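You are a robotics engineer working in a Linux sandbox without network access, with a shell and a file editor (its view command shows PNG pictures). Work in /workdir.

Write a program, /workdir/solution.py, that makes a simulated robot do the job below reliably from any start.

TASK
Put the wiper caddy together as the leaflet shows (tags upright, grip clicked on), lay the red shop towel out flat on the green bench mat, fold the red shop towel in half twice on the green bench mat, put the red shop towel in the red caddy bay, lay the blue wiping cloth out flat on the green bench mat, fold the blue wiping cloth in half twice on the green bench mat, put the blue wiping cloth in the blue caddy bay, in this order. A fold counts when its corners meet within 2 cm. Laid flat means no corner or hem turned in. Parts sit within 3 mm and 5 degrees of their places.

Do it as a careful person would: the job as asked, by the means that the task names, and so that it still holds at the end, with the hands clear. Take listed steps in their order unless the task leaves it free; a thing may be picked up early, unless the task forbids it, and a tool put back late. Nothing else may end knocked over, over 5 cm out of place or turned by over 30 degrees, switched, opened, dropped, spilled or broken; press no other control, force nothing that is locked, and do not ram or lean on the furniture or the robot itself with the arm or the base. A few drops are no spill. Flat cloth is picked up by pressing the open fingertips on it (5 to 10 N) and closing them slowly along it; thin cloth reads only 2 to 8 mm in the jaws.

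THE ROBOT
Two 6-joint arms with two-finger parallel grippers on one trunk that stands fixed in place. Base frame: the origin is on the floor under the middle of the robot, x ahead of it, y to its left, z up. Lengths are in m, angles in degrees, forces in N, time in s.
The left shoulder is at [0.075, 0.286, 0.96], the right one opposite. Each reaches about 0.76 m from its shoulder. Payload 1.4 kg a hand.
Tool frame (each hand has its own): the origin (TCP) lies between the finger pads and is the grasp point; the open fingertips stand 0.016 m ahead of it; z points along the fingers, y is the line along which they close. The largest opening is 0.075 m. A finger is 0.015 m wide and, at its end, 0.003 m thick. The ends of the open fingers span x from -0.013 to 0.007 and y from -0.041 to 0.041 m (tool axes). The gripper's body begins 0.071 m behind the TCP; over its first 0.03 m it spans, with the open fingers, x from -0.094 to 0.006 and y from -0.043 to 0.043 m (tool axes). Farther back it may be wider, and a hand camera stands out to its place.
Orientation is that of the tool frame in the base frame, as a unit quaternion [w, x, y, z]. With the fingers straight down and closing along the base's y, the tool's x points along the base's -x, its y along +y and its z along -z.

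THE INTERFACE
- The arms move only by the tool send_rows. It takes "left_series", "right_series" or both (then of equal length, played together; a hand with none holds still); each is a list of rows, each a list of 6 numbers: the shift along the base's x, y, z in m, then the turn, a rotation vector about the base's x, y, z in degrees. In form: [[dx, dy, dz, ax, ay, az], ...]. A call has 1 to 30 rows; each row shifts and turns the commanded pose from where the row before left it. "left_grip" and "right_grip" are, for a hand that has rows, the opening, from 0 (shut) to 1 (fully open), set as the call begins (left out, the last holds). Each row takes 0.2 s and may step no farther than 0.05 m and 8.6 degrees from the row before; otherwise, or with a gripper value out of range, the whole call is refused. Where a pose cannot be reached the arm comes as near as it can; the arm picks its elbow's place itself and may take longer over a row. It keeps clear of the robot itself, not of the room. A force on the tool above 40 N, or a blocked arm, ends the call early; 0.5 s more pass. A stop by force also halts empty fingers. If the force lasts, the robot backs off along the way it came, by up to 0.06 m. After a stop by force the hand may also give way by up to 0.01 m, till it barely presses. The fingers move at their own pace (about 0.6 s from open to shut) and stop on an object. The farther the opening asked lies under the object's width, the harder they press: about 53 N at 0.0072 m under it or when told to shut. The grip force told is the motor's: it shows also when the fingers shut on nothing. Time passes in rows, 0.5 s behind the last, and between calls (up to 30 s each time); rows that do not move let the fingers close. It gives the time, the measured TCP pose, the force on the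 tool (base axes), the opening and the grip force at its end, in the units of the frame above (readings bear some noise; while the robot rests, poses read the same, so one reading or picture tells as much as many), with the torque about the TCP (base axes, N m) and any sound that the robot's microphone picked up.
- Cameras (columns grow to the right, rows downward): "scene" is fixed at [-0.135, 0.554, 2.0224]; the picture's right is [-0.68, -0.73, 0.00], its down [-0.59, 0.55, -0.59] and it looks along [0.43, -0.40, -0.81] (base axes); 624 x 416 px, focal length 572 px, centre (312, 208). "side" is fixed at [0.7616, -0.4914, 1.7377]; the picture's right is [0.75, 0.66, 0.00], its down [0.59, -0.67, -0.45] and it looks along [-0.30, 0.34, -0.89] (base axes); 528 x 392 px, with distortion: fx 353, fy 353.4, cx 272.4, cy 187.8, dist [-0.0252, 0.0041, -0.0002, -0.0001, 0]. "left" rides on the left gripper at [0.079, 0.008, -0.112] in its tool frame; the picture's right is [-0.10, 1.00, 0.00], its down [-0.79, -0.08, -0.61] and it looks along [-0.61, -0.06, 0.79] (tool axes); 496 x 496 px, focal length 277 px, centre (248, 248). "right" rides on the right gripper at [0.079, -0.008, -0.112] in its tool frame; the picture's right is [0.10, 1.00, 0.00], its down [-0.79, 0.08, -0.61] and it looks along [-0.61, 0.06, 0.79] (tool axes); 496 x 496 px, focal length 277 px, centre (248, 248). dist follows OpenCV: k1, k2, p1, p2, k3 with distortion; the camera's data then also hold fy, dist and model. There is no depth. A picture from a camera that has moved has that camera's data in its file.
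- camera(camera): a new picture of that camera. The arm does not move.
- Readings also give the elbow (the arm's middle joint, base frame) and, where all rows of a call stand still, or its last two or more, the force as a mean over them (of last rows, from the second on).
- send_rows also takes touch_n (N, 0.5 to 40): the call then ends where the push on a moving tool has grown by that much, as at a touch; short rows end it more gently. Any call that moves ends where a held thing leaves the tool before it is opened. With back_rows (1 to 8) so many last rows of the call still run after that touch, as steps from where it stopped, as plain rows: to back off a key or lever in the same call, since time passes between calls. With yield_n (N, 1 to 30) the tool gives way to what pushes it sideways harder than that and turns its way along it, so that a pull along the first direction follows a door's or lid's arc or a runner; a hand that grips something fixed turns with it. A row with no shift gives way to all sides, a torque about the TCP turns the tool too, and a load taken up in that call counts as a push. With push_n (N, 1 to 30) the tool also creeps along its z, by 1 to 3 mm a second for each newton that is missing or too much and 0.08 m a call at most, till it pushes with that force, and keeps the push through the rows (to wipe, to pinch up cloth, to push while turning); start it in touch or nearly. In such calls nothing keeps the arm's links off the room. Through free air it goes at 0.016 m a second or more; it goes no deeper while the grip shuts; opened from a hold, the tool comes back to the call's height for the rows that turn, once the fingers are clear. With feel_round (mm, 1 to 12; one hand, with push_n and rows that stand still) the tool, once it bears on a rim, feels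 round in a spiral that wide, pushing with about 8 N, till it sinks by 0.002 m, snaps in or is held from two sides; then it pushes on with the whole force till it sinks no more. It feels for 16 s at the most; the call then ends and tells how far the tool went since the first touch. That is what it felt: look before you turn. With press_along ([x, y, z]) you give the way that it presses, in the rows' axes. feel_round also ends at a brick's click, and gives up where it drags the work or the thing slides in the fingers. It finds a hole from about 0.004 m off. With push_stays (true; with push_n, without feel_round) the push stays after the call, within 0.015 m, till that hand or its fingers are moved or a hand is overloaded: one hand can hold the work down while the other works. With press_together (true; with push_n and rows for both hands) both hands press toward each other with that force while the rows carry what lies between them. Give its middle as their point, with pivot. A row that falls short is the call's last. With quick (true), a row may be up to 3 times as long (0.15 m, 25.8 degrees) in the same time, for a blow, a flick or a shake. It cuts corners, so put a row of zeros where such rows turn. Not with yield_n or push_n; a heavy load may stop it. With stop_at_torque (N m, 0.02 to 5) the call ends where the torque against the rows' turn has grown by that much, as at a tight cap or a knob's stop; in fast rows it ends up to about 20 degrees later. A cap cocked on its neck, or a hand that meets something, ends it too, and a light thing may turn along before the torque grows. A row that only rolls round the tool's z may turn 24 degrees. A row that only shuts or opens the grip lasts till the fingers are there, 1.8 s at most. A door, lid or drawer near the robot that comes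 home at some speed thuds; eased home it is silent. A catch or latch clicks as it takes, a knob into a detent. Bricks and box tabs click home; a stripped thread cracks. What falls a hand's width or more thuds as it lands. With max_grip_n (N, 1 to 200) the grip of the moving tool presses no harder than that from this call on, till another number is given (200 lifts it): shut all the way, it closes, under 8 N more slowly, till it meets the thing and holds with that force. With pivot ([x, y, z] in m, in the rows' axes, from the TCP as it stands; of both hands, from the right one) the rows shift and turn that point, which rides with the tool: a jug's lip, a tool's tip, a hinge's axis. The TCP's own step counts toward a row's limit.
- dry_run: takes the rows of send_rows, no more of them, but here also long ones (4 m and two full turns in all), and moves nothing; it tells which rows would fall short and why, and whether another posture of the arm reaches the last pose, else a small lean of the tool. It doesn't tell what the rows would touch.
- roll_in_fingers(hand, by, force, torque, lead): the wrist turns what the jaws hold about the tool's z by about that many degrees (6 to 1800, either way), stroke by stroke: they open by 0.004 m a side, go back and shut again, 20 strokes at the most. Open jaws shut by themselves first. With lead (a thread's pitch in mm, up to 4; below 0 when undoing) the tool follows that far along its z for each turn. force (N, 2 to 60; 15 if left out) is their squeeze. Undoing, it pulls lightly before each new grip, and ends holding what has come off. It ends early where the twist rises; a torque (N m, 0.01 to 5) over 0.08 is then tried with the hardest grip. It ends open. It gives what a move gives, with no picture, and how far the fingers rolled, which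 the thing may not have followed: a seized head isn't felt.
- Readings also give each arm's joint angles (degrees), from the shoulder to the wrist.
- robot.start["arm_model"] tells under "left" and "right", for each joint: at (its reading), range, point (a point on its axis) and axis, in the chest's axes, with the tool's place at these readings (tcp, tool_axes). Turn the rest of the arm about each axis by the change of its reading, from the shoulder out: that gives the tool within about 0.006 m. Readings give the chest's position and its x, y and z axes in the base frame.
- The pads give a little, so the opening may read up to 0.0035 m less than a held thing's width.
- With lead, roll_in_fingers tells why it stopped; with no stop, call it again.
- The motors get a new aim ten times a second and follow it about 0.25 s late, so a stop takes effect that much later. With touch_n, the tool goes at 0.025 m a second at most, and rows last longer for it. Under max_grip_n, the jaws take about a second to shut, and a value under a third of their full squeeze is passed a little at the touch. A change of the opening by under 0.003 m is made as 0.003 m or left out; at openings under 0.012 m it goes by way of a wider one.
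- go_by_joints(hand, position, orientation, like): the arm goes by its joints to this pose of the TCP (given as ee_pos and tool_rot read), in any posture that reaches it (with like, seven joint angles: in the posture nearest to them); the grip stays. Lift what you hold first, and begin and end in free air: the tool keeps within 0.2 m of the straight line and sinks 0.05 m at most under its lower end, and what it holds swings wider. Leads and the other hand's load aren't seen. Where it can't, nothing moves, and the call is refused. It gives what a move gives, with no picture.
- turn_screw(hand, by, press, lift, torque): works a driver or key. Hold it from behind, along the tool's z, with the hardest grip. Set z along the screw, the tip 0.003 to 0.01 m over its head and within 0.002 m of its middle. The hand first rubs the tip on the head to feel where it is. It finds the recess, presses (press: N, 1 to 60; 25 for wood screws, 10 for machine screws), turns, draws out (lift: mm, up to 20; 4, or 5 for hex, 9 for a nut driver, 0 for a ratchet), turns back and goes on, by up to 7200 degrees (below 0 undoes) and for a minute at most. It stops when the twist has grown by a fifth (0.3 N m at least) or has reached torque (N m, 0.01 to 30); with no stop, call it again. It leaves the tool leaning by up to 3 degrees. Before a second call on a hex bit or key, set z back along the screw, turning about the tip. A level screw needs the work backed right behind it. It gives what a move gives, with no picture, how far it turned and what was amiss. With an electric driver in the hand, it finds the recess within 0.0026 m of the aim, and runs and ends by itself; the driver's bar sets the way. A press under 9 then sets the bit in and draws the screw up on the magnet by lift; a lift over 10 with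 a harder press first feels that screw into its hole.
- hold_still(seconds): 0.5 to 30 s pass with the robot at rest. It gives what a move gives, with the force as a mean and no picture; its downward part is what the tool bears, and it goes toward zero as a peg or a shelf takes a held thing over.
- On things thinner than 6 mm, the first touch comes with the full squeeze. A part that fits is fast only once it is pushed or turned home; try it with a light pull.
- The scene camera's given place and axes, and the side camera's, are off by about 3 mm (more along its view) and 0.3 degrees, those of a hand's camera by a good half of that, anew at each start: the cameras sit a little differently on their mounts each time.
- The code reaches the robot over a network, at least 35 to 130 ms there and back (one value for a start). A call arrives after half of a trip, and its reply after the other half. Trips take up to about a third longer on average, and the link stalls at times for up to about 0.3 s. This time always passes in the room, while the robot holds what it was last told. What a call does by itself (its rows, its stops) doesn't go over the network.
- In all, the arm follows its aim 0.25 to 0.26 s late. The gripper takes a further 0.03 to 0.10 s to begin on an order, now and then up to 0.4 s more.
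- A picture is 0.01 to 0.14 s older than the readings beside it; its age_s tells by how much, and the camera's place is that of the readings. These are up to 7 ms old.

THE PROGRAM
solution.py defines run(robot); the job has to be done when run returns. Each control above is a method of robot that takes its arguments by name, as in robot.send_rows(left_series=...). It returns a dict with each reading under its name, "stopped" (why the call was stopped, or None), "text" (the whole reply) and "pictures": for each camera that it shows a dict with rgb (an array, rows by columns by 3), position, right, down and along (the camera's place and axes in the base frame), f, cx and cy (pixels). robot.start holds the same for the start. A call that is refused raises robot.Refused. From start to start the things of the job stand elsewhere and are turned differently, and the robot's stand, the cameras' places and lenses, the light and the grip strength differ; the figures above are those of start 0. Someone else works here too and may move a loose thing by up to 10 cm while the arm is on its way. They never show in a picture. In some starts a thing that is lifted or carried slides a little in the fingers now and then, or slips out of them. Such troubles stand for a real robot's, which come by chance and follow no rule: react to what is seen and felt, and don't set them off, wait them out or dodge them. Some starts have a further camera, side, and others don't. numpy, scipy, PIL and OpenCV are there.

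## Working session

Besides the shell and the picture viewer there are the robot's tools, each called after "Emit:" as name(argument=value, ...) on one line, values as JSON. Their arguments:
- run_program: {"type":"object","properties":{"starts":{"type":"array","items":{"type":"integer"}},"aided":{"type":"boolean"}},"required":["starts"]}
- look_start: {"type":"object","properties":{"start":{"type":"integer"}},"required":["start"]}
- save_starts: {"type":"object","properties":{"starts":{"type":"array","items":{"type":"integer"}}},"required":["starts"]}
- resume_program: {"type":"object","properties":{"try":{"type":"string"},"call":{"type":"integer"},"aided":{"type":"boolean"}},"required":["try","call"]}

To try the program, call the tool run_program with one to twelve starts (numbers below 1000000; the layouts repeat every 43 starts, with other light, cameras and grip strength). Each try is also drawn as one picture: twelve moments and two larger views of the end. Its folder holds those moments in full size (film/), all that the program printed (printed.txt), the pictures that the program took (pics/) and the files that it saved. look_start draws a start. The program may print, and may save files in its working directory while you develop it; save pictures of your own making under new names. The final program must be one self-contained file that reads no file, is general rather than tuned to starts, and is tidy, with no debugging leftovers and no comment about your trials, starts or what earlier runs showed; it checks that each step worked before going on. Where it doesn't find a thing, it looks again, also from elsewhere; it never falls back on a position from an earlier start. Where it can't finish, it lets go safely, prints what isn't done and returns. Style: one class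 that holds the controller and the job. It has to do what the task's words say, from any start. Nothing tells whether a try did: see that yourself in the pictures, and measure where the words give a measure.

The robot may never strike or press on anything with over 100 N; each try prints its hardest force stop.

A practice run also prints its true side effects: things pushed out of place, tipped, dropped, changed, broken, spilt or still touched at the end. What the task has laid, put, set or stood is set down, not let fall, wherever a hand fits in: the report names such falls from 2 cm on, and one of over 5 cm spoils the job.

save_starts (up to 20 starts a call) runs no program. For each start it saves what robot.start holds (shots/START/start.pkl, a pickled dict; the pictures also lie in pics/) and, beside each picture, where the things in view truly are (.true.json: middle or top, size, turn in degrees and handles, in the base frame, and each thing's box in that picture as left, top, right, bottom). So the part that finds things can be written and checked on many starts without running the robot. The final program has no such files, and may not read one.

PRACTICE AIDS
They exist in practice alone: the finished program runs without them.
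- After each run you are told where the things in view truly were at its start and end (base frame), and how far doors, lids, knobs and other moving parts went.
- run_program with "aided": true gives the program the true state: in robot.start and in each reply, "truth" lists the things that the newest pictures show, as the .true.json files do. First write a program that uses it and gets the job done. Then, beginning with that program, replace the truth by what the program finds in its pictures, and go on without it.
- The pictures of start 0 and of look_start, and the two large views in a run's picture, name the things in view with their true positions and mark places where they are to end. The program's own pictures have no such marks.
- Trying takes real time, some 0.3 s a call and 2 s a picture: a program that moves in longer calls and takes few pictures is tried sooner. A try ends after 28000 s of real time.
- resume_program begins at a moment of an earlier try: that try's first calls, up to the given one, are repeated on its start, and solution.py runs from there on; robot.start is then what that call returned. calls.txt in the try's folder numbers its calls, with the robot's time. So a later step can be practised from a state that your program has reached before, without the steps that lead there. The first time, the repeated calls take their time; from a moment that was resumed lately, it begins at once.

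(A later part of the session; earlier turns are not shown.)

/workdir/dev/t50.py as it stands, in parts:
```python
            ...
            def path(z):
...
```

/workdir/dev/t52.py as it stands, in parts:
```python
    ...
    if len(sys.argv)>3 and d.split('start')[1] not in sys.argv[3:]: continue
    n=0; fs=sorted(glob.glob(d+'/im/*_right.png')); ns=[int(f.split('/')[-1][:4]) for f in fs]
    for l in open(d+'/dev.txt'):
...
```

```bash
cd /workdir; n=$(grep -n "def gap_to_things" solution.py | cut -d: -f1); m=$(grep -n "def assemble" solution.py | cut -d: -f1); sed -n "$((n+216)),${m}p" solution.py; sed -n 20,92p solution.py
```

```text
        """Stand the plate in the right hand on the mat and slide the loosened fingers round to a hold
        with which it can be seated; gives its new pose in the hand."""
        lean = next((lean for lean in range(0, 31, 6) if self.can_seat(name, inverse(top_grasp(name, lean - 4)))), 36)
        place = self.handy_place(MAT_TOP)
        pose = compose(place, inverse(self.held_for(place, held)))
        self.fly({'right': shifted(pose, 0.012 * Z)}, CARRY_HEIGHT)
        if self.holds_part(name):
            self.move_on({'right': shifted(pose, -0.001 * Z)}, speed=0.03)
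            place = at_height(compose(self.pose('right'), held)[0], MAT_TOP), place[1]
            self.set_fingers({'right': PART_SIZE[name][1] + 0.006})
            self.move({'right': compose(place, top_grasp(name, lean))}, speed=0.04, spin=25)
            held = compose(inverse(self.pose('right')), place)
            self.set_fingers({'right': 0.0})
        return held

    # ------------------------------------------------------------ putting the caddy together

    def seat_of(self, name):
        """Where a part belongs."""
        position, yaw = PART_SEAT[name]
        return compose(self.caddy, (np.array(position), turn(Z, yaw)))

    def held_for(self, place, held):
        """How the hand holds a part, counted that way round in which it best reaches a place with it."""
        across = np.sign(held[1][1, 1]) * Y
        held = held[0] * [1, 0, 1], from_rotvec(np.cross(held[1][:, 1], across)) @ held[1]
        return max((compose(held, (np.zeros(3), turn(Z, way))) for way in (0, 180)),
                   key=lambda held: self.room('right', compose(place, inverse(held))))

    def show_part(self, name, held):
        """Hold a part over the mat, and give its pose in the hand as both hands' cameras show it."""
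        place = self.handy_place(0.04)
        held = self.held_for(place, held)
        self.fly({'right': compose(place, inverse(held)), 'left': self.view_pose('left', place[0], 0.36, -70, 50)}, CARRY_HEIGHT)
        views = [self.look(hand) for hand in HANDS]
        self.park('left')
        tool, pieces = views[1]['tool'], part_pieces(name, fallen=True)
        slides = [compose(tool, compose((np.array([x, 0, z]), turn(Y, angle)), held)) for angle in range(-75, 76, 5)
                  for x in np.arange(-0.018, 0.019, 0.003) for z in np.arange(-0.012, 0.031, 0.003)]
        slid = slides[outline_match(name, pieces, views, [np.array(values) for values in zip(*slides)], 3.0).argmax()]
        fits = [fit_part(name, pieces, views, pose, np.array([0.003, 0.001, 0.003, 0.01, 0.04, 0.01]))
                for pose in (compose(tool, held), slid)]
        place, match = fits[int(fits[1][1] > fits[0][1] + 0.04)]
        return compose(inverse(tool), place) if match > PART_MATCH - 0.1 else held

    def seating_pose(self, name, held, along, aside, height, rise=0.0):
        """The tool's pose with the part it holds so far from its seat, and one end of the part higher by rise."""
        seat, corner, tilt = self.seat_of(name), PART_SIZE[name][0] / 2 * X, from_rotvec(rise / PART_SIZE[name][0] * Y)
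        return compose(compose(seat, (corner + [along, aside, height] - tilt @ corner, tilt)), inverse(held))

    def can_seat(self, name, held):
        """Whether the arm has the reach, and the hand the room, to seat a part that is held so."""
        tool = partial(self.seating_pose, name, self.held_for(self.seat_of(name), held), 0, 0)
        above, inside = tool(PART_MOUTH[name] + 0.005, 0.012 * (name != 'grip')), tool(PART_MOUTH[name] - 0.014)
        return (self.room('right', above) > 1 and self.gap_to_things('right', inside, 0.01) > 0.001
                and (name != 'grip' or held[1][2, 2] < -0.993))

    def fit_in(self, name, held):
        """Carry the part in the right hand to its seat and put it in; tells whether it went in."""
        held = self.held_for(self.seat_of(name), held)
        tool, mouth = partial(self.seating_pose, name, held), PART_MOUTH[name]

        def offset():
            return carried(inverse(self.seat_of(name)), compose(self.pose('right'), held)[0])

        def down_to(height):
            off = offset()
            return self.holds_part(name) and off[2] < height and -0.0045 < off[1] < 0.0035 and abs(off[0]) < 0.0065

        self.fly({'right': tool(0, 0, mouth + 0.025)}, CARRY_HEIGHT)
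        if not self.holds_part(name):
            return False
        self.parts[name] = compose(self.pose('right'), held)
        moved = self.look('right')['caddy moved']
        del self.parts[name]
        if moved:
            return False
        if name == 'grip':
            self.move({'right': tool(0, 0, mouth + 0.01)}, speed=0.05)
            self.move_on({'right': tool(0, 0, mouth + 0.003)}, speed=0.03)
            self.move_on({'right': tool(0, 0, mouth - 0.009)}, speed=0.03)
            rim = offset()[2]
            for along in (0, 0.0025, -0.0025, 0.005, -0.005):
                if not down_to(mouth - 0.005) and self.holds_part(name):
                    self.move({'right': [tool(along, 0.003, rim + 0.003), tool(along, 0.003, rim - 0.003),
                                         tool(along, -0.006, rim - 0.005), tool(along, 0.001, rim - 0.012)]}, speed=0.02)
            went_in = down_to(mouth - 0.005) and self.push_home(shifted(self.pose('right'), -offset()[2] * Z))
        else:
            lead, wall, above = (0.0035, 0.0, mouth + 0.005) if name == 'divider' else (0.006, 0.005, mouth + 0.0075)
            self.move({'right': tool(-lead, wall, above + 0.006, 0.012)}, speed=0.05)
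            self.move_on({'right': tool(-lead, wall, above, 0.012)}, speed=0.03)
            self.move_on({'right': [tool(-lead, -wall, above, 0.012), tool(-lead, -wall, mouth - 0.006, 0.012),
                                    tool(0.005, -wall, mouth - 0.006, 0.012), tool(0.004, -wall, mouth - 0.008),
                                    tool(0, 0, mouth - 0.014)]}, speed=0.02, spin=8)
            lowest = next((h for h in np.arange(-0.003, mouth - 0.014, 0.002)
                           if self.gap_to_things('right', tool(0, 0, h), 0.01) > 0.001), mouth - 0.014)
            went_in = down_to(mouth - 0.007) and self.move({'right': tool(0, 0, lowest)}, speed=0.03) and down_to(max(lowest, 0) + 0.007)
        if not went_in:
            self.move({'right': tool(0, 0, mouth + 0.02)}, speed=0.04)
        return went_in

    def push_home(self, pose):
        """Push straight down from a pose, ever harder, until a click is heard; tells whether it was."""
        for force in (14, 22, 30):
            self.move({'right': self.pushing('right', pose, -force * Z)}, speed=0.04, rest=1)
            clicked = bool(re.search(r'heard:.*(snap|click)', self.reading['text']))
            if clicked or self.reading['stopped']:
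                break
        self.move({'right': pose}, speed=0.08)
        return clicked

    def sits_home(self, name):
        """Whether a part is seen in its seat; its pose is noted if it is seen at all."""
        seat, views = self.seat_of(name), []
        top = carried(seat, PART_SIZE[name][2] * Z)
        for yaw, slant in ((65, 55), (95, 50)) if 'tag' in name else ((-35, 35), (35, 35)):
            self.fly({'right': self.view_pose('right', top, 0.24, yaw, slant)}, openings={'right': 0.03})
            views.append(self.look('right'))
        seat = self.seat_of(name)
        place, match = fit_part(name, part_pieces(name, 0.05), views, seat, np.array([0.003, 0.003, 0.005, 0.01, 0.05, 0.01]))
        off = compose(inverse(seat), place)
        if match < PART_MATCH - 0.12:
            del self.parts[name]
            return False
        home = abs(off[0][0]) < 0.006 and -0.0045 < off[0][1] < 0.003 and off[0][2] < 0.006 and length(to_rotvec(off[1])) < 0.14
        self.parts[name] = seat if home else place
        return home

    def put_in(self, name, held):
        """Put the part in the right hand in its seat, after a miss with a new look at both; tells whether it sits home."""
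        for _ in range(4):
            if not self.can_seat(name, held):
                if name == 'grip':
                    break
                held = self.take_anew(name, held)
            if self.holds_part(name) and self.fit_in(name, held):
                self.set_fingers({'right': PART_SIZE[name][1] + 0.012})
                self.shift(['right'], 0.05 * Z, speed=0.08)
                self.parts[name] = self.seat_of(name)
                return self.sits_home(name)
            if self.holds_part(name):
                self.find_caddy()
                held = self.show_part(name, held)
            if not self.holds_part(name):
                return False
        self.set_on_mat(name, held, 0 if name == 'grip' else 90)
        return False

    def assemble(self, name):
X, Y, Z = np.eye(3)

# The robot.
FINGERS_DOWN = np.diag([-1.0, 1.0, -1.0])
ARM_FOOT = np.array([0.06, 0.3, 0.96])
SHOULDER_OFFSET, UPPER_ARM, WRIST_LINK = 0.02, 0.264, 0.074
FOREARM = np.array([0.245, 0.0, 0.06])
WRIST_TO_TCP = np.array([0.044, 0.0, 0.1663])
TOOL_IN_WRIST = np.array([[0.0, 0.0, 1.0], [0.0, 1.0, 0.0], [-1.0, 0.0, 0.0]])
JOINT_RANGE = np.radians([[-148, 173], [-88, 118], [30, 175], [-88, 88], [2, 178], [-118, 118]])
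JOINT_STIFFNESS = np.array([80.0, 80.0, 80.0, 10.0, 10.0, 10.0])
TRUNK_FRONT, TRUNK_TOP, NEAREST_REACH = 0.16, 0.9, 0.17
STEADY_ELBOW = np.radians(47)
FULL_OPENING = 0.075
FINGERTIP = 0.016
# Balls (x, y, z in the tool frame, radius) that cover the fingers, the gripper and its camera.
HAND_BALLS = np.array([[-0.003, 0, 0.0, 0.018], [-0.02, 0, -0.03, 0.03], [-0.02, 0.025, -0.065, 0.03],
                       [-0.02, -0.025, -0.065, 0.03], [-0.072, 0.025, -0.065, 0.03], [-0.072, -0.025, -0.065, 0.03],
                       [-0.048, 0, -0.11, 0.036], [-0.048, 0, -0.16, 0.036], [0.03, 0, -0.118, 0.014],
                       [0.077, 0, -0.118, 0.018]])
FINGER_OUTLINE = np.array([[0.004, 0, 0.018], [0.004, 0.003, 0.018], [0.003, 0.029, -0.056], [0.003, 0.029, -0.07],
                           [0.003, 0, -0.07], [-0.05, 0, -0.028], [-0.095, 0, -0.045]])
BODY_OUTLINE = np.array([[0.003, 0, -0.052], [0.003, 0.05, -0.052], [0.0, 0.05, -0.11], [0.0, 0, -0.11]])
# Spread of the terms that make up an arm's pose error, as error_terms() orders them.
ERROR_SPREAD = np.r_[[0.03] * 6, [0.015] * 3, [0.012] * 2, [0.0025] * 3, 0.0023, [0.0005] * 5,
                     [0.012] * 3, [0.003] * 12, [0.0005] * 3]
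POSE_NOISE = np.r_[[0.0007] * 3, [0.0015] * 3]

# The bench, the mat, the caddy and the leaflet.
BENCH_HEIGHT = 0.74
MAT_HALF, MAT_TOP, MAT_COLOUR = 0.165, 0.002, np.array([0.65, 1.0, 0.8])
PATCH_HALF, PATCH_TOP = np.array([0.06, 0.065]), 0.005
BAY_X = {'red': -0.0972, 'blue': 0.0972}
CADDY_HALF, CADDY_TOP = np.array([0.193, 0.1]), 0.05
CADDY_WALLS = [((0, 0.0985, 0), (0.386, 0.003, 0.05)), ((0, -0.0985, 0), (0.386, 0.003, 0.05)),
               ((0.1915, 0, 0), (0.003, 0.2, 0.05)), ((-0.1915, 0, 0), (0.003, 0.2, 0.05))]
LEAFLET_SIZE, LEAFLET_LEAN = (0.02, 0.42, 0.306), 30

# The caddy's parts: their sizes, how high their feet are in their stands, and how much of them a stand hides.
PART_SIZE = {'divider': (0.192, 0.005, 0.084), 'grip': (0.09, 0.024, 0.026),
             'red tag': (0.06, 0.004, 0.07), 'blue tag': (0.06, 0.004, 0.07)}
PART_FOOT = {'divider': 0.006, 'grip': 0.0, 'red tag': 0.006, 'blue tag': 0.006}
STAND_DEPTH = 0.02
# Where their feet belong in the caddy's frame (place and yaw), and how high above that they begin to go in.
PART_SEAT = {'divider': ((0, 0, 0.004), 90), 'grip': ((0, 0, 0.074), 90),
             'red tag': ((-0.0997, 0.1028, 0.004), 0), 'blue tag': ((0.0997, 0.1028, 0.004), 0)}
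PART_MOUTH = {'divider': 0.046, 'grip': 0.014, 'red tag': 0.032, 'blue tag': 0.032}
# How far they may be rolled over when they have fallen, the likeliest first.
PART_ROLLS = {'divider': (90, 70, 50, 25), 'grip': (78, 180), 'red tag': (90, 65, 45, 20), 'blue tag': (90, 65, 45, 20)}
PART_MATCH = 0.36
CARRY_HEIGHT = 0.19
# What the right hand looks at to find them, and its yaw for each.
OVERVIEW = (((0.0, -0.12, 0), 20), ((0.2, -0.08, 0), 20), ((0.25, -0.35, 0), -5), ((0.15, -0.48, 0), -45), ((-0.04, -0.5, 0), -75))

# The cloths, and the part of the bench that is mapped to find them.
CLOTH_SIDE, CLOTH_TOP = 0.27, 0.004
BLUNT, CURLED, SHORT_HEM = 0.006, 0.008, 0.006
# After one fold and after two: the size, and by how much its sides may be too long and its corners missing.
FOLDED_SIZE = {1: (CLOTH_SIDE / 2, CLOTH_SIDE), 2: (CLOTH_SIDE / 2, CLOTH_SIDE / 2)}
LONG_SIDES = {1: (0.011, 0.011, 0.011, 0.011), 2: (0.015, 0.0095, 0.008, 0.003)}
MISSING_CORNERS = {1: (0.012, 0.0095, 0.0095, 0.012), 2: (0.013, 0.0085, 0.012, 0.013)}
# After two folds: how far in the top corner may lie, and how high the corners may stand.
CORNER_INSET, CORNER_HEIGHT = 0.014, 0.0187
PINCH_WIDTH, WIDE_PINCH, PINCH_FORCE = 0.036, 0.046, 7.0
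OVERHANG, HEM_HOLD, HEM_STEP, HEM_LIFT, SCOOP_ASIDE, SCOOP_DEPTH = 0.01, 0.0075, 0.0105, 0.007, 0.018, 0.017
# What the jaws read at least with a ridge of two hems in them.
TWO_HEMS = 0.0024
# How long the robot keeps trying: steps to lay a cloth flat, strokes after each lay, folds gone wrong, seconds on the clock.
SPREAD_STEPS, STROKES, FOLD_MISSES, PATIENCE = 80, 11, 18, 7200
MAP_LOW, MAP_HIGH, MAP_STEP = np.array([-0.3, -0.46]), np.array([0.38, 0.6]), 0.0015


# ---------------------------------------------------------------- geometry
```

View /workdir/runs/067_start42/film.png

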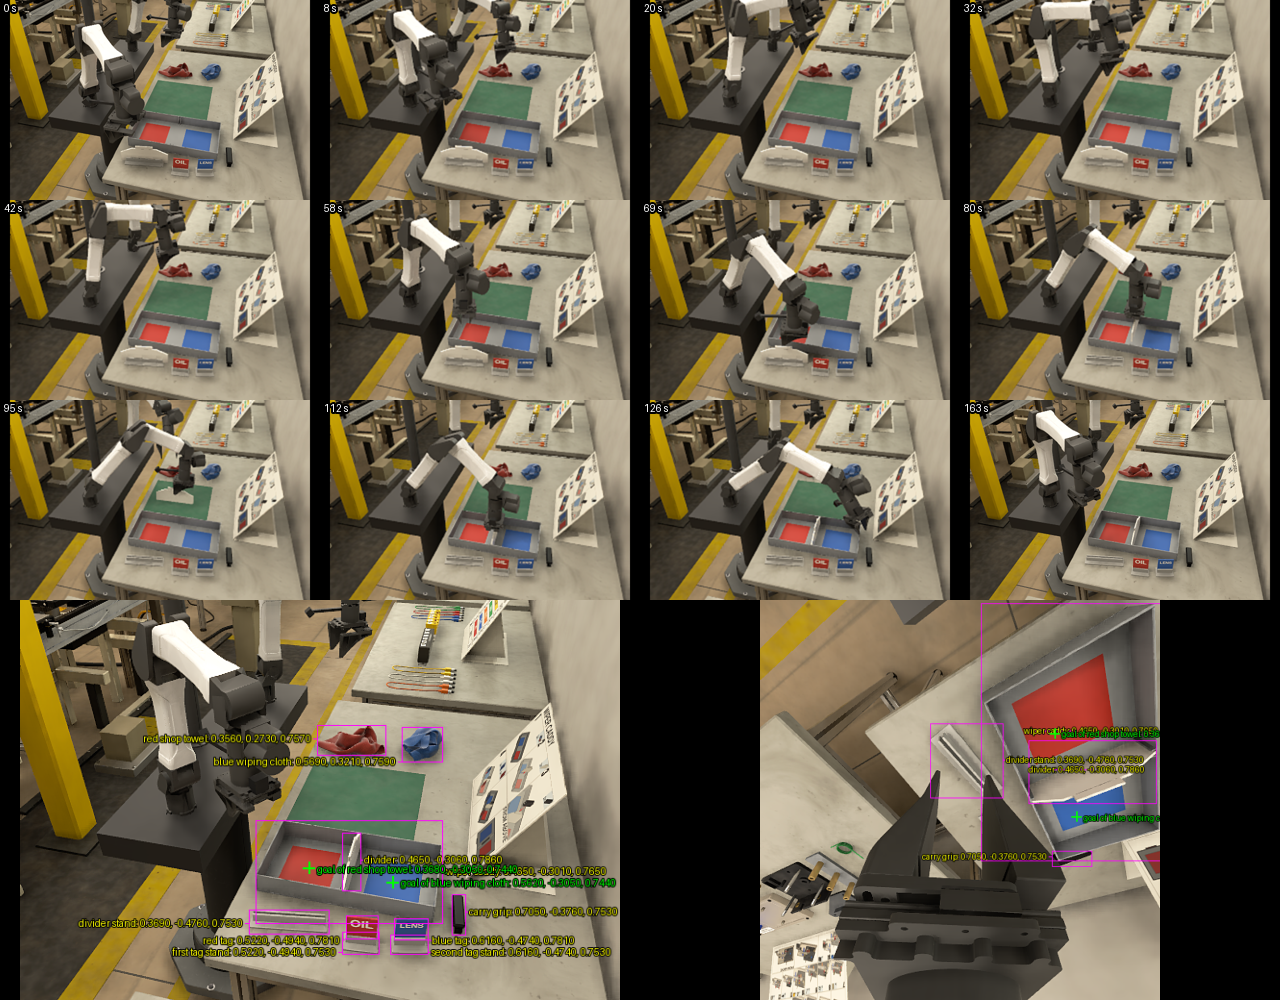

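```bash
cd /workdir; cat > /tmp/mont.py <<'E'
import sys,glob,cv2,numpy as np,os
d,a,b,out=sys.argv[1],int(sys.argv[2]),int(sys.argv[3]),sys.argv[4]; S=int(sys.argv[5]) if len(sys.argv)>5 else 248; st=int(sys.argv[6]) if len(sys.argv)>6 else 1; C=1500//S
fs=sorted(glob.glob(d+'/pics/*.png'),key=lambda f:int(os.path.basename(f).split('_')[0])); fs=[f for f in fs if a<=int(os.path.basename(f).split('_')[0])<=b][::st]
im=[]
for f in fs:
    i=cv2.resize(cv2.imread(f),(S,S),interpolation=cv2.INTER_AREA); cv2.putText(i,os.path.basename(f)[:-4],(2,14),0,0.5,(0,255,255),1); im.append(i)
while len(im)%C: im.append(im[0]*0)
cv2.imwrite(out,np.vstack([np.hstack(im[k:k+C]) for k in range(0,len(im),C)])); print(len(fs))
E
ls runs/067_start34/pics | grep png | tr '\n' ' ' | sed 's/_right.png/r/g; s/_left.png/l/g'; echo; python3 /tmp/mont.py runs/067_start34 96 165 v/m34.png; sed -n 85,135p runs/067_start34/calls.txt | sed 's/ s send_rows/m/; s/ s camera/c/' | tr '\n' ';'; echo; ls runs/067_start40/pics | grep png | sort -n | tr '\n' ' ' | sed 's/_right.png/r/g; s/_left.png/l/g' | cut -c1-3500
```

```text
000l 000r 000_scene.png 000_side.png 002_scene.png 003_side.png 005l 008l 010l 013l 017r 019r 022r 024r 026r 027r 030_scene.png 031_side.png 034r 036r 038r 041r 043r 046r 048r 051r 058r 069r 071r 074r 076r 079r 090r 093r 095r 102r 116r 117r 120l 121r 124r 137r 140r 142r 144r 147r 153r 162r 164r 167r 169r 171r 173r 175r 178r 180r 182r 184r 187r 189r 191r 193r 195r 197r 200r 202r 204r 206r 209r 211r 213r 215r 217r 219r 222r 224r 226r 228r 231r 233r 235r 237r 239r 241r 243r 246r 248r 
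14
85 140.2m;86 141.2m;87 142.6m;88 146.4m;89 149.5m;90 152.5m;91 155.7m;92 158.9m;93 160.1m;94 163.6m;95 163.6c;96 164.4c;97 169.2m;98 169.2c;99 169.4c;100 173.2m;101 178.0m;102 178.1c;103 179.1m;104 180.1m;105 181.1m;106 184.1m;107 186.1m;108 187.7m;109 189.3m;110 190.2m;111 191.6m;112 196.3m;113 196.3c;114 199.4m;115 199.5c;116 204.8m;117 204.8c;118 207.7m;119 207.8c;120 211.6m;121 211.6c;122 212.8m;123 214.2m;124 215.1m;125 216.5m;126 219.7m;127 219.8c;128 220.9m;129 221.8m;130 226.7m;131 227.7m;132 228.6m;133 230.0m;134 233.0m;135 233.1c;
000l 000r 000_scene.png 000_side.png 002_scene.png 003_side.png 005l 008l 010l 013l 017r 019r 022r 024r 026r 027r 030_scene.png 031_side.png 034r 036r 038r 041r 043r 046r 048r 051r 058r 069r 071r 074r 076r 079r 090r 093r 095r 102r 115r 118r 120r 123r 125r 132r 141r 143r 146r 148r 150r 157r 164r 165r 167l 168r 172r 181r 183r 185l 198l 199r 201l 216l 217r 229l 230r 243l 244r 262l 263r 281l 282r 295l 296r 298r 300l 314l 315r 318l 325l 326r 335l 336r 338r 345l 346r 354l 355r 357l 371l 372r 380l 381r 383l 391l 392r 394l 401l 402r 404l 411l 412r 414l 424l 425r 427r 429r 432r 434r 436r 438r 443l 444r 449l 450r 455l 456r 461l 462r 468l 469r 474l 475r 480l 481r 486l 487r 492l 493r 498l 499r 501r 503r 505r 507r 509r 511r 514r 519l 520r 525l 526r 531l 532r 534l 536l 538l 543l 544r 546l 548l 550l 555l 556r 558l 560l 562l 565l 570l 571r 573l 575l 577l 582l 583r 585l 587l 589l 591l 596l 597r 599l 601l 603l 605l 607l 612l 613r 615l 617l 623l 624r 626l 628l 630l 632l 637l 638r 640l 642l 647l 648r 650l 652l 657l 658r 660l 662l 667l 668r 670l 672l 674l 676l 678l 684l 685r 687l 689l 694l 695r 697l 699l 701l 703l 708l 709r 711l 713l 718l 719r 721l 723l 725l 727l 729l 734l 735r 737l 739l 741l 744l 749l 750r 752l 757l 758r 760l 762l 764l 766l 768l 770l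 775l 776r 778l 780l 782l 784l 789l 790r 792l 797l 798r 800l 806l 807r 809l 811l 813l 815l 817l 819l 824l 825r 827l 829l 834l 835r 837l 839l 841l 846l 847r 849l 851l 856l 857r 859l 861l 863l 865l 870l 871r 873l 876l 878l 880l 882l 887l 888r 890l 892l 894l 896l 901l 902r 904l 906l 908l 910l 915l 916r 918l 920l 922l 924l 926l 928l 933l 934r 936l 938l 940l 942l 944l 950l 951r 953l 955l 957l 959l 964l 965r 967l 969l 971l 976l 977r 979l 981l 983l 985l 987l 989l 994l 995r 997l 999l 1001l 1006l 1007r 1009l 1014l 1015r 1017l 1019l 1025l 1026r 1028l 1030l 1035l 1036r 1038l 1040l 1045l 1046r 1048l 1053l 1054r 1056l 1058l 1063l 1064r 1066l 1068l 1073l 1074r 1076l 1078l 1080l 1082l 1084l 1086l 1091l 1092r 1094l 1096l 1098l 1100l 1102l 1104l 1110l 1111r 1113l 1115l 1117l 1119l 1121l 1123l 1128l 1129r 1131l 1133l 1135l 1137l 1139l 1141l 1146l 1147r 1149l 1151l 1153l 1158l 1159r 1161l 1163l 1165l 1167l 1169l 1174l 1175r 1177l 1179l 1181l 1183l 1185l 1187l 1193l 1194r 1196l 1198l 1200l 1202l 1204l 1206l 1211l 1212r 1214l 1216l 1218l 1220l 1222l 1224l 1229l 1230r 1232l 1234l 1236l 1238l 1240l 1242l 1247l 1248r 1250l 1252l 1254l 1256l 1258l 1260l 1265l 1266r 1268l 1270l 1272l 1274l 1276l 1278l 1284l 1285r 1287l 1289l 1291l 1293l 1295l 1297l 1302l 1303r 1305l 1307l 1309l 1311l 1313l 1315l 1320l 1321r 1323l 1325l 1327l 1329l 1331l 1333l 1338l 1339r 1341l 1343l 1345l 1347l 1349l 1351l 1356l 1357r 1359l 1361l 1363l 1365l 1367l 1369l 1374l 1375r 1377l 1379l 1382l 1384l 1386l 1391l 1392r 1394l 1396l 1398l 1400l 1405l 1406r 1408l 1410l 1412l 1414l 1416l 1421l 1422r 1427l 1428r 1430l 1432l 1434l 1439l 1440r 1442l 1444l 1446l 1448l 1453l 1454r 1456l 1458l 1460l 1462l 1467l 1468r 1470l 1472l 1474l 
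```

View /workdir/v/m34.png

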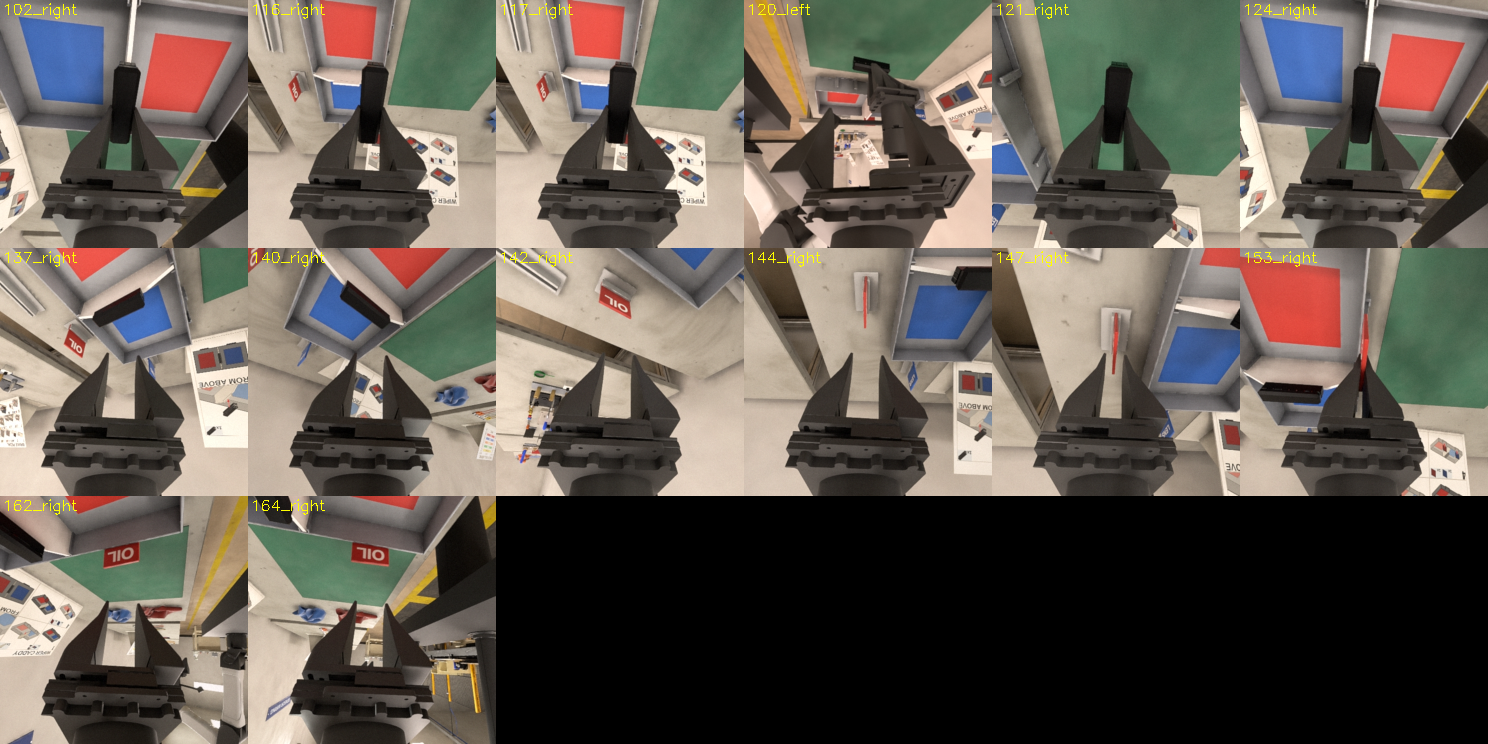

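View /workdir/runs/067_start40/film.png

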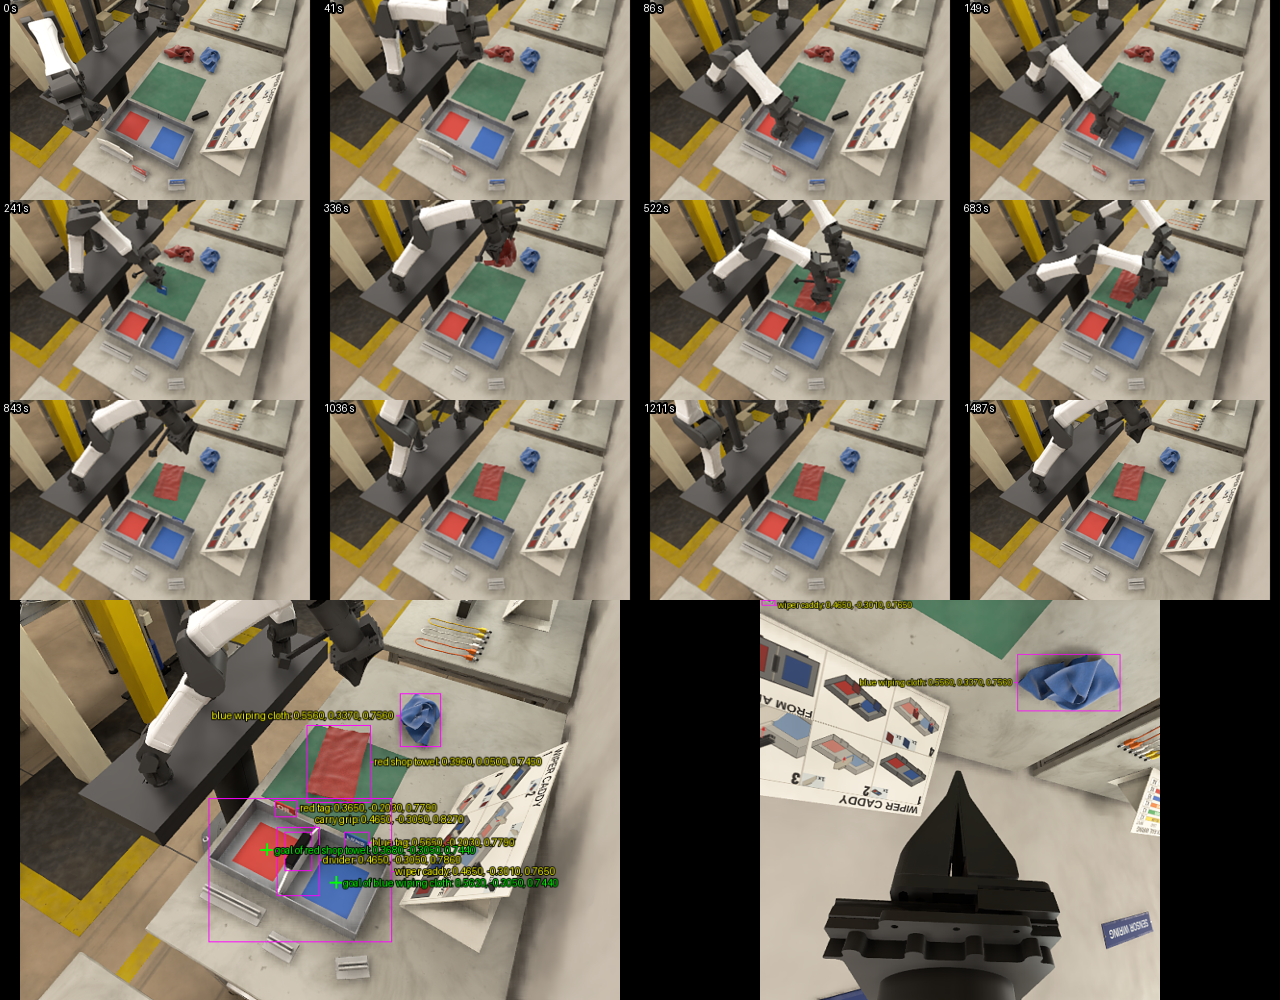

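```bash
cd /workdir; python3 /tmp/mont.py runs/067_start40 371 476 v/m40.png 214; n=$(grep -n "def read_pose" solution.py | cut -d: -f1); m=$(grep -n "def find_mat" solution.py | cut -d: -f1); sed -n "${n},${m}p" solution.py
```

```text
34
    def read_pose(self, hand):
        """The tool's pose in the base frame as the motors tell it."""
        w, x, y, z = self.reading[hand + '_tool_rot']
        return np.array(self.reading[hand + '_ee_pos'], float), Rotation.from_quat([x, y, z, w]).as_matrix()

    def to_bench(self, hand, pose):
        """Where the tool truly is when the motors read this pose."""
        error = error_terms(hand, pose, self.play[hand]) @ self.error[hand]
        return compose(inverse(self.bench), nudged(pose, error))

    def to_motors(self, hand, pose, rounds=2):
        """What the motors read when the tool truly has this pose."""
        read = true = compose(self.bench, pose)
        for _ in range(rounds):
            read = nudged(true, -error_terms(hand, read, self.play[hand]) @ self.error[hand])
        return read

    def pose(self, hand):
        return self.to_bench(hand, self.read_pose(hand))

    def aim(self, hand):
        return self.to_bench(hand, self.command[hand])

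    def trail(self, hand):
        """How far the tool lags behind its command."""
        return self.aim(hand)[0] - self.pose(hand)[0]

    def opening(self, hand):
        return self.reading[hand + '_opening']

    def shoulder(self, hand):
        return carried(inverse(self.bench), ARM_FOOT * [1, SIDE[hand], 1])

    def bearing(self, hand, point):
        return heading(point - self.shoulder(hand))

    def room(self, hand, pose):
        """The least room, in degrees, that a joint has left at this pose."""
        return np.degrees(arm_joints(hand, self.to_motors(hand, pose, 1))[1])

    def within_reach(self, hand, pose, room=2.0, ahead=0.0):
        """The pose, leaning toward or away from the shoulder as little as the arm needs,
        about the point that lies so far ahead of the TCP."""
        read = self.to_motors(hand, pose, 1)
        axis = np.radians(toward(self.bearing(hand, pose[0] - pose[1] @ WRIST_TO_TCP) - 90))
        best = -np.inf, 0
        for lean in sorted(range(-40, 91, 2), key=abs):
            leaning = nudged(read, np.r_[0, 0, 0, lean * self.bench[1] @ axis], carried(read, ahead * Z))
            left = np.degrees(arm_joints(hand, leaning)[1])
            if left >= min(room, best[0] + 0.5):
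                best = left, lean
            if left >= room:
                break
        return nudged(pose, np.r_[0, 0, 0, best[1] * axis], carried(pose, ahead * Z))

    def balls(self, hand, pose):
        centres, radii = arm_balls(hand, compose(self.bench, pose))
        return carried(inverse(self.bench), centres), radii

    def trunk_gap(self, hand, pose):
        centres, radii = arm_balls(hand, compose(self.bench, pose))
        return (np.maximum(centres[:, 0] - TRUNK_FRONT, centres[:, 2] - TRUNK_TOP) - radii)[:len(HAND_BALLS) + 2].min()

    def pushing(self, hand, pose, force):
        """The command under which the soft joints hold this pose while the fingertips exert the force."""
        axes, points, tool = arm_axes(hand, arm_joints(hand, self.to_motors(hand, pose))[0])
        give = np.cross(axes, carried(tool, FINGERTIP * Z) - points) @ (self.bench[1] @ force) / JOINT_STIFFNESS
        return self.to_bench(hand, nudged(tool, give @ np.c_[np.cross(axes, tool[0] - points), axes]))

    def arm_gap(self, poses):
        """The least distance between the two arms; a hand that is not named stays where it is."""
        return ball_gap(*[self.balls(hand, poses.get(hand) or self.pose(hand)) for hand in HANDS])

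    def clear_of_each_other(self, poses):
        """The poses, leaning apart about their fingertips as little as the arms need."""
        for lean in range(0, 50, 2):
            leaning = {hand: nudged(pose, np.r_[0, 0, 0, np.radians(lean) * toward(-90 - 75 * SIDE[hand])],
                                    carried(pose, FINGERTIP * Z)) for hand, pose in poses.items()}
            if self.arm_gap(leaning) > 0.012:
                return leaning
        return poses

    def reach_down(self, hand, point, yaw=None, room=4.0):
        """The most upright pose at a point; the yaw follows the arm unless it is given."""
        point = np.asarray(point, float)
        yaw = self.bearing(hand, point) if yaw is None else yaw
        return self.within_reach(hand, (point, hand_rotation(yaw)), room)

    def tips(self, hand):
        return carried(self.pose(hand), FINGERTIP * Z)

    # ------------------------------------------------------------ moving

    def send(self, paths, openings=None, **options):
        """Run the hands through poses given as the motors read them; tells whether they got through."""
        count = len(next(iter(paths.values())))
        for part in np.array_split(np.arange(count), -(-count // 30)):
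            poses = {hand: [self.command[hand]] + [path[i] for i in part] for hand, path in paths.items()}
            arguments = dict(options)
            for hand, path in poses.items():
                arguments[hand + '_series'] = [np.r_[b[0] - a[0], np.degrees(to_rotvec(b[1] @ a[1].T))].tolist()
                                               for a, b in zip(path, path[1:])]
            for hand, width in (openings or {}).items():
                arguments[hand + '_grip'] = float(np.clip(width / FULL_OPENING, 0, 1))
            self.note(self.robot.send_rows(**arguments))
            short = re.search(r'\brows? (\d+)', self.reading['text'])
            for hand, path in poses.items():
                if 'lies on the row' in self.reading['text']:
                    line = [nudged(a, share * np.r_[b[0] - a[0], to_rotvec(b[1] @ a[1].T)])
                            for a, b in zip(path, path[1:]) for share in np.linspace(0, 1, 21)]
                    self.command[hand] = min(line, key=lambda pose: length(pose[0] - self.reading[hand + '_ee_pos']))
                elif self.reading['stopped']:
                    self.command[hand] = self.read_pose(hand)
                else:
                    self.command[hand] = path[min(int(short.group(1)), len(part))] if short else path[-1]
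                    lack = re.search(hand + r' hand out of reach.*?short by ([\d.]+) m and ([\d.]+) deg', self.reading['text'])
                    if lack:
                        way = twist_between(self.command[hand], self.read_pose(hand)).reshape(2, 3)
                        share = np.minimum(1, np.array(lack.groups(), float) * [1, np.pi / 180] / (length(way) + 1e-9))
                        self.command[hand] = nudged(self.command[hand], (way * share[:, None]).ravel())
            if self.reading['stopped'] or short:
                return False
        return True

    def note(self, reading):
        """Take in a reading, and follow on which side of its backlash each joint lies."""
        self.reading = reading
        for hand in HANDS:
            q = arm_joints(hand, self.read_pose(hand))[0]
            self.play[hand] = np.clip(self.play[hand] + (q - self.joints[hand]) / 0.004, -1, 1)
            self.joints[hand] = q

    def wrist_state(self, hand, pose):
        """Swing and yaw of a pose, the yaw counted so that the wrist never has to pass its stop."""
        swing, yaw = swing_and_yaw(pose[1])
        middle = self.bearing(hand, pose[0] - pose[1] @ WRIST_TO_TCP)
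        return np.r_[np.degrees(swing), middle + wrap(yaw - middle)]

    def move(self, goals, speed=0.2, spin=38.0, openings=None, rest=0, **options):
        """Move each hand in straight lines to its pose, or through its list of poses."""
        routes = {hand: [self.aim(hand)] + (goal if isinstance(goal, list) else [goal]) for hand, goal in goals.items()}
        paths = {hand: [] for hand in routes}
        for leg in range(len(next(iter(routes.values()))) - 1):
            ends = {hand: [np.r_[pose[0], self.wrist_state(hand, pose)] for pose in route[leg:leg + 2]]
                    for hand, route in routes.items()}
            seconds = max(max(length(b[:3] - a[:3]) / speed, length(b[3:] - a[3:]) / spin) for a, b in ends.values())
            rows = int(seconds / 0.2 + 0.98) or 1
            for row in range(rows):
                poses = {}
                for hand, (a, b) in ends.items():
                    state = a + (b - a) * (row + 1) / rows
                    rotation = from_rotvec(np.radians(state[3:6])) @ hand_rotation(state[6])
                    out = (state[:3] - self.shoulder(hand)) * [1, 1, 0]
                    position = state[:3] + max(0, NEAREST_REACH - length(out)) * unit(out)
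                    poses[hand] = self.within_reach(hand, (position, rotation), 1.0)
                for hand, pose in self.clear_of_each_other(poses).items():
                    paths[hand].append(self.inside_stops(hand, self.to_motors(hand, pose)))
        paths = self.subdivided(paths, 3 if options.get('quick') else 1)
        arrived = self.send({hand: path + path[-1:] * rest for hand, path in paths.items()}, openings, **options)
        if 'other arm' in (self.reading['stopped'] or ''):
            self.unhook()
        return arrived

    def unhook(self):
        """Draw the arms a little apart, about the way in which their nearest parts face each other."""
        left, right = (self.balls(hand, self.pose(hand)) for hand in HANDS)
        apart = left[0][:, None] - right[0][None]
        nearness = np.exp((left[1][:, None] + right[1][None] - length(apart)) / 0.01)
        way = unit(unit((unit(apart) * nearness[..., None]).sum((0, 1))) + self.random.normal(0, 0.25, 3))
        self.send({hand: [shifted(self.command[hand], step * (SIDE[hand] * way + abs(way[2]) * Z)) for step in (0.008, 0.016, 0.024)]
                   for hand in HANDS})

    @staticmethod
    def inside_stops(hand, pose):
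        q, room = arm_joints(hand, pose)
        return pose if room >= 0 else arm_axes(hand, np.clip(q, *JOINT_RANGE.T))[2]

    def move_on(self, goals, **options):
        """A short move that allows for how far each tool now trails its command."""
        trail = {hand: twist_between(self.pose(hand), self.aim(hand)) for hand in goals}
        return self.move({hand: [nudged(pose, trail[hand]) for pose in (goal if isinstance(goal, list) else [goal])]
                          for hand, goal in goals.items()}, **options)

    def subdivided(self, paths, allowance):
        """The paths with further rows put in wherever a step is too long for one."""
        last = {hand: self.command[hand] for hand in paths}
        finer = {hand: [] for hand in paths}
        for poses in zip(*paths.values()):
            steps = {hand: np.r_[pose[0] - last[hand][0], to_rotvec(pose[1] @ last[hand][1].T)]
                     for hand, pose in zip(paths, poses)}
            rows = 1 + int(max(max(length(s[:3]) / 0.049, length(s[3:]) / 0.148) for s in steps.values()) / allowance)
            for hand, step in steps.items():
                finer[hand] += [nudged(last[hand], step * (row + 1) / rows) for row in range(rows)]
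                last[hand] = finer[hand][-1]
        return finer

    def follow(self, steps, **options):
        """Move through steps, each of which gives a pose for every hand that takes part."""
        return self.move({hand: [step[hand] for step in steps] for hand in steps[0]}, **options)

    def shift(self, hands, shift, **options):
        return self.move({hand: shifted(self.aim(hand), shift) for hand in hands}, **options)

    def set_fingers(self, openings, rows=1, **options):
        return self.send({hand: [self.command[hand]] * rows for hand in openings}, openings, **options)

    def park_pose(self, hand):
        return self.reach_down(hand, at_height(self.shoulder(hand) + 0.24 * toward(35 * SIDE[hand]), 0.25))

    def park(self, *hands):
        self.move({hand: self.park_pose(hand) for hand in hands})

    # ------------------------------------------------------------ seeing

    @staticmethod
    def given_camera(picture):
        axes = np.array([picture['right'], picture['down'], picture['along']], float).T
        return np.array(picture['position'], float), Rotation.from_matrix(axes).as_matrix()

    def make_view(self, name, picture):
        """A picture with its colour masks and the best known place of its camera."""
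        lens = picture.get('dist')
        if self.gains[name] is None:
            self.gains[name] = white_balance(picture['rgb'])
        image = picture['rgb'].astype(np.float32) * (1 if self.gains[name] is None else self.gains[name])
        view = {'name': name, 'image': image, **colour_masks(image),
                'focus': np.array([picture['f'], picture.get('fy', picture['f'])], float),
                'centre': np.array([picture['cx'], picture['cy']], float) - 0.5,
                'lens': np.zeros(2) if lens is None else np.array(lens[:2], float)}
        if name in HANDS:
            view['tool'] = self.to_bench(name, compose(self.given_camera(picture), inverse(self.mount[name])))
            view['camera'] = compose(view['tool'], shifted(self.mount[name], self.mount_shift[name]))
        else:
            view['camera'] = self.fixed[name] or compose(inverse(self.bench), self.given_camera(picture))
        balls = [ball for hand in HANDS if hand != name for ball in zip(*self.balls(hand, self.pose(hand)))]
        view['clear'] = 1 - hidden_pixels(view, self.opening(name) if name in HANDS else 0, balls)
        return view

    def picture(self, name):
        return self.make_view(name, self.robot.camera(camera=name)['pictures'][name])

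    def look(self, hand):
        """A picture from a hand, placed by the mat and the caddy in it; the arm's error is learnt from that.
        If it shows the mat far from where that is expected, the arm is given time to settle."""
        terms = np.kron(np.eye(2), self.bench[1].T) @ error_terms(hand, self.read_pose(hand), self.play[hand])
        for patience in (2, 3, 4, 0):
            view = self.picture(hand)
            fits = []
            for doubt in (self.doubt[hand], self.doubt[hand] + np.diag(ERROR_SPREAD ** 2)):
                if not fits or fits[0]['strays'] > 0.2 * fits[0]['support']:
                    covariance = terms @ doubt @ terms.T + np.diag(POSE_NOISE ** 2)
                    fits.append({'doubt': doubt, 'covariance': covariance, **self.register(view, view['tool'][0], covariance)})
            fit = fits[-1] if fits[-1]['support'] > 1.15 * fits[0]['support'] + 25 else fits[0]
            if fit is fits[0] or not patience:
                break
            self.note(self.robot.hold_still(seconds=patience))
        if fit is fits[0] and length(self.read_pose(hand)[0] - self.command[hand][0]) > 0.016:
            self.command[hand] = self.read_pose(hand)
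        spread = fit['doubt'] @ terms.T
        gain = np.linalg.solve(np.eye(6) + fit['information'] @ fit['covariance'], fit['information'])
        self.error[hand] = self.error[hand] + spread @ np.linalg.solve(fit['covariance'], fit['twist'])
        self.doubt[hand] = fit['doubt'] - spread @ ((gain + gain.T) / 2) @ spread.T
        self.caddy = fit['caddy']
        return {**view, 'tool': nudged(view['tool'], fit['twist']), 'camera': fit['camera'], 'caddy moved': fit['caddy moved']}

    def open_edges(self, view, colour):
        """The outline points of a colour that the caddy's walls and parts do not cause."""
        pixels = outline_points(view, view[colour])
        if self.caddy is None or not len(pixels):
            return pixels
        parts = covered(view, [box_corners(place, PART_SIZE[name]) for name, place in self.parts.items()])
        pixels = pixels[sample(parts, pixels) == 0]
        at_rim = carried(inverse(self.caddy), on_plane(view, pixels, CADDY_TOP))[:, :2]
        outside = (abs(at_rim) - CADDY_HALF).max(1)
        return pixels[outside > 0.015] if colour == 'green' else pixels[outside < -0.012]

    def register(self, view, about, covariance):
        """Fit the camera's place, and the caddy's, to the edges of the mat and the bays' coloured floors.
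        The fit also tells how many of the mat's edge points support it, and how many stray."""
        edges = {colour: self.open_edges(view, colour) for colour in ['green'] + self.empty_bays}

        def places(x):
            return nudged(view['camera'], x[:6], about), self.caddy and nudged(self.caddy, np.array([x[6], x[7], 0, 0, 0, x[8]]))

        def misfit(x):
            camera, caddy = places(x)
            off = [rectangle_misfit(view, edges['green'], camera, (MAT_TOP * Z, np.eye(3)), MAT_HALF)]
            return np.concatenate(off + [rectangle_misfit(view, edges[colour], camera, bay_floor(caddy, colour), PATCH_HALF) + 0.2
                                         for colour in self.empty_bays if caddy])

        joint = np.diag(np.r_[np.zeros(6), 0.002, 0.002, 0.01] ** 2)
        joint[:6, :6] = covariance
        widest = max(4.0, 1.5 * view['focus'][0] * np.sqrt(np.diag(covariance)[3:].max()))
        scales = np.r_[np.geomspace(widest, 0.7, int(4 * np.log(widest / 0.7))), 0.7]
        x, information, off = robust_fit(misfit, joint, scales)
        if (abs(off) < 1).sum() < 40:
            x, information = 0 * x, 0 * information
        on_mat, on_floors = np.split(abs(off) < 1.5, [len(edges['green'])])
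        loose = information[6:, 6:] + np.linalg.inv(joint[6:, 6:])
        return {'twist': x[:6], 'camera': places(x)[0], 'caddy': places(x)[1], 'support': on_mat.sum(), 'strays': (~on_mat).sum(),
                'information': information[:6, :6] - information[:6, 6:] @ np.linalg.solve(loose, information[6:, :6]),
                'caddy moved': (~on_floors).sum() > on_floors.sum() + 25}

    @staticmethod
    def match_rectangles(views, rectangles, low, high, yaws):
        """The level pose that best lays coloured rectangles (colour, x of the middle, half size)
        over what the views show, and the share of them that is seen."""
        step = 0.006
        grid = level_grid(low, high, step, PATCH_TOP)
        seen = {colour: np.max([sample(view[colour], project(view, grid)) for view in views], 0).astype(np.float32)
                for colour, _, _ in rectangles}
        around = level_grid([-0.27, -0.27], [0.271, 0.271], step, 0.0)
        best = None
        for yaw in yaws:
            score = 0
            for colour, middle, half in rectangles:
                off = (abs((around @ turn(Z, yaw))[..., :2] - [middle, 0]) - half).max(-1)
                kernel = (off < 0) - 0.5 * ((off >= 0) & (off < 0.025))
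                score = score + cv2.filter2D(seen[colour], -1, kernel / (off < 0).sum(), borderType=cv2.BORDER_CONSTANT)
            if best is None or score.max() > best[0]:
                best = score.max(), at_height(grid.reshape(-1, 3)[score.argmax()], 0.0), turn(Z, yaw)
        return best[1:], best[0] / len(rectangles)

    def find_mat(self):
```

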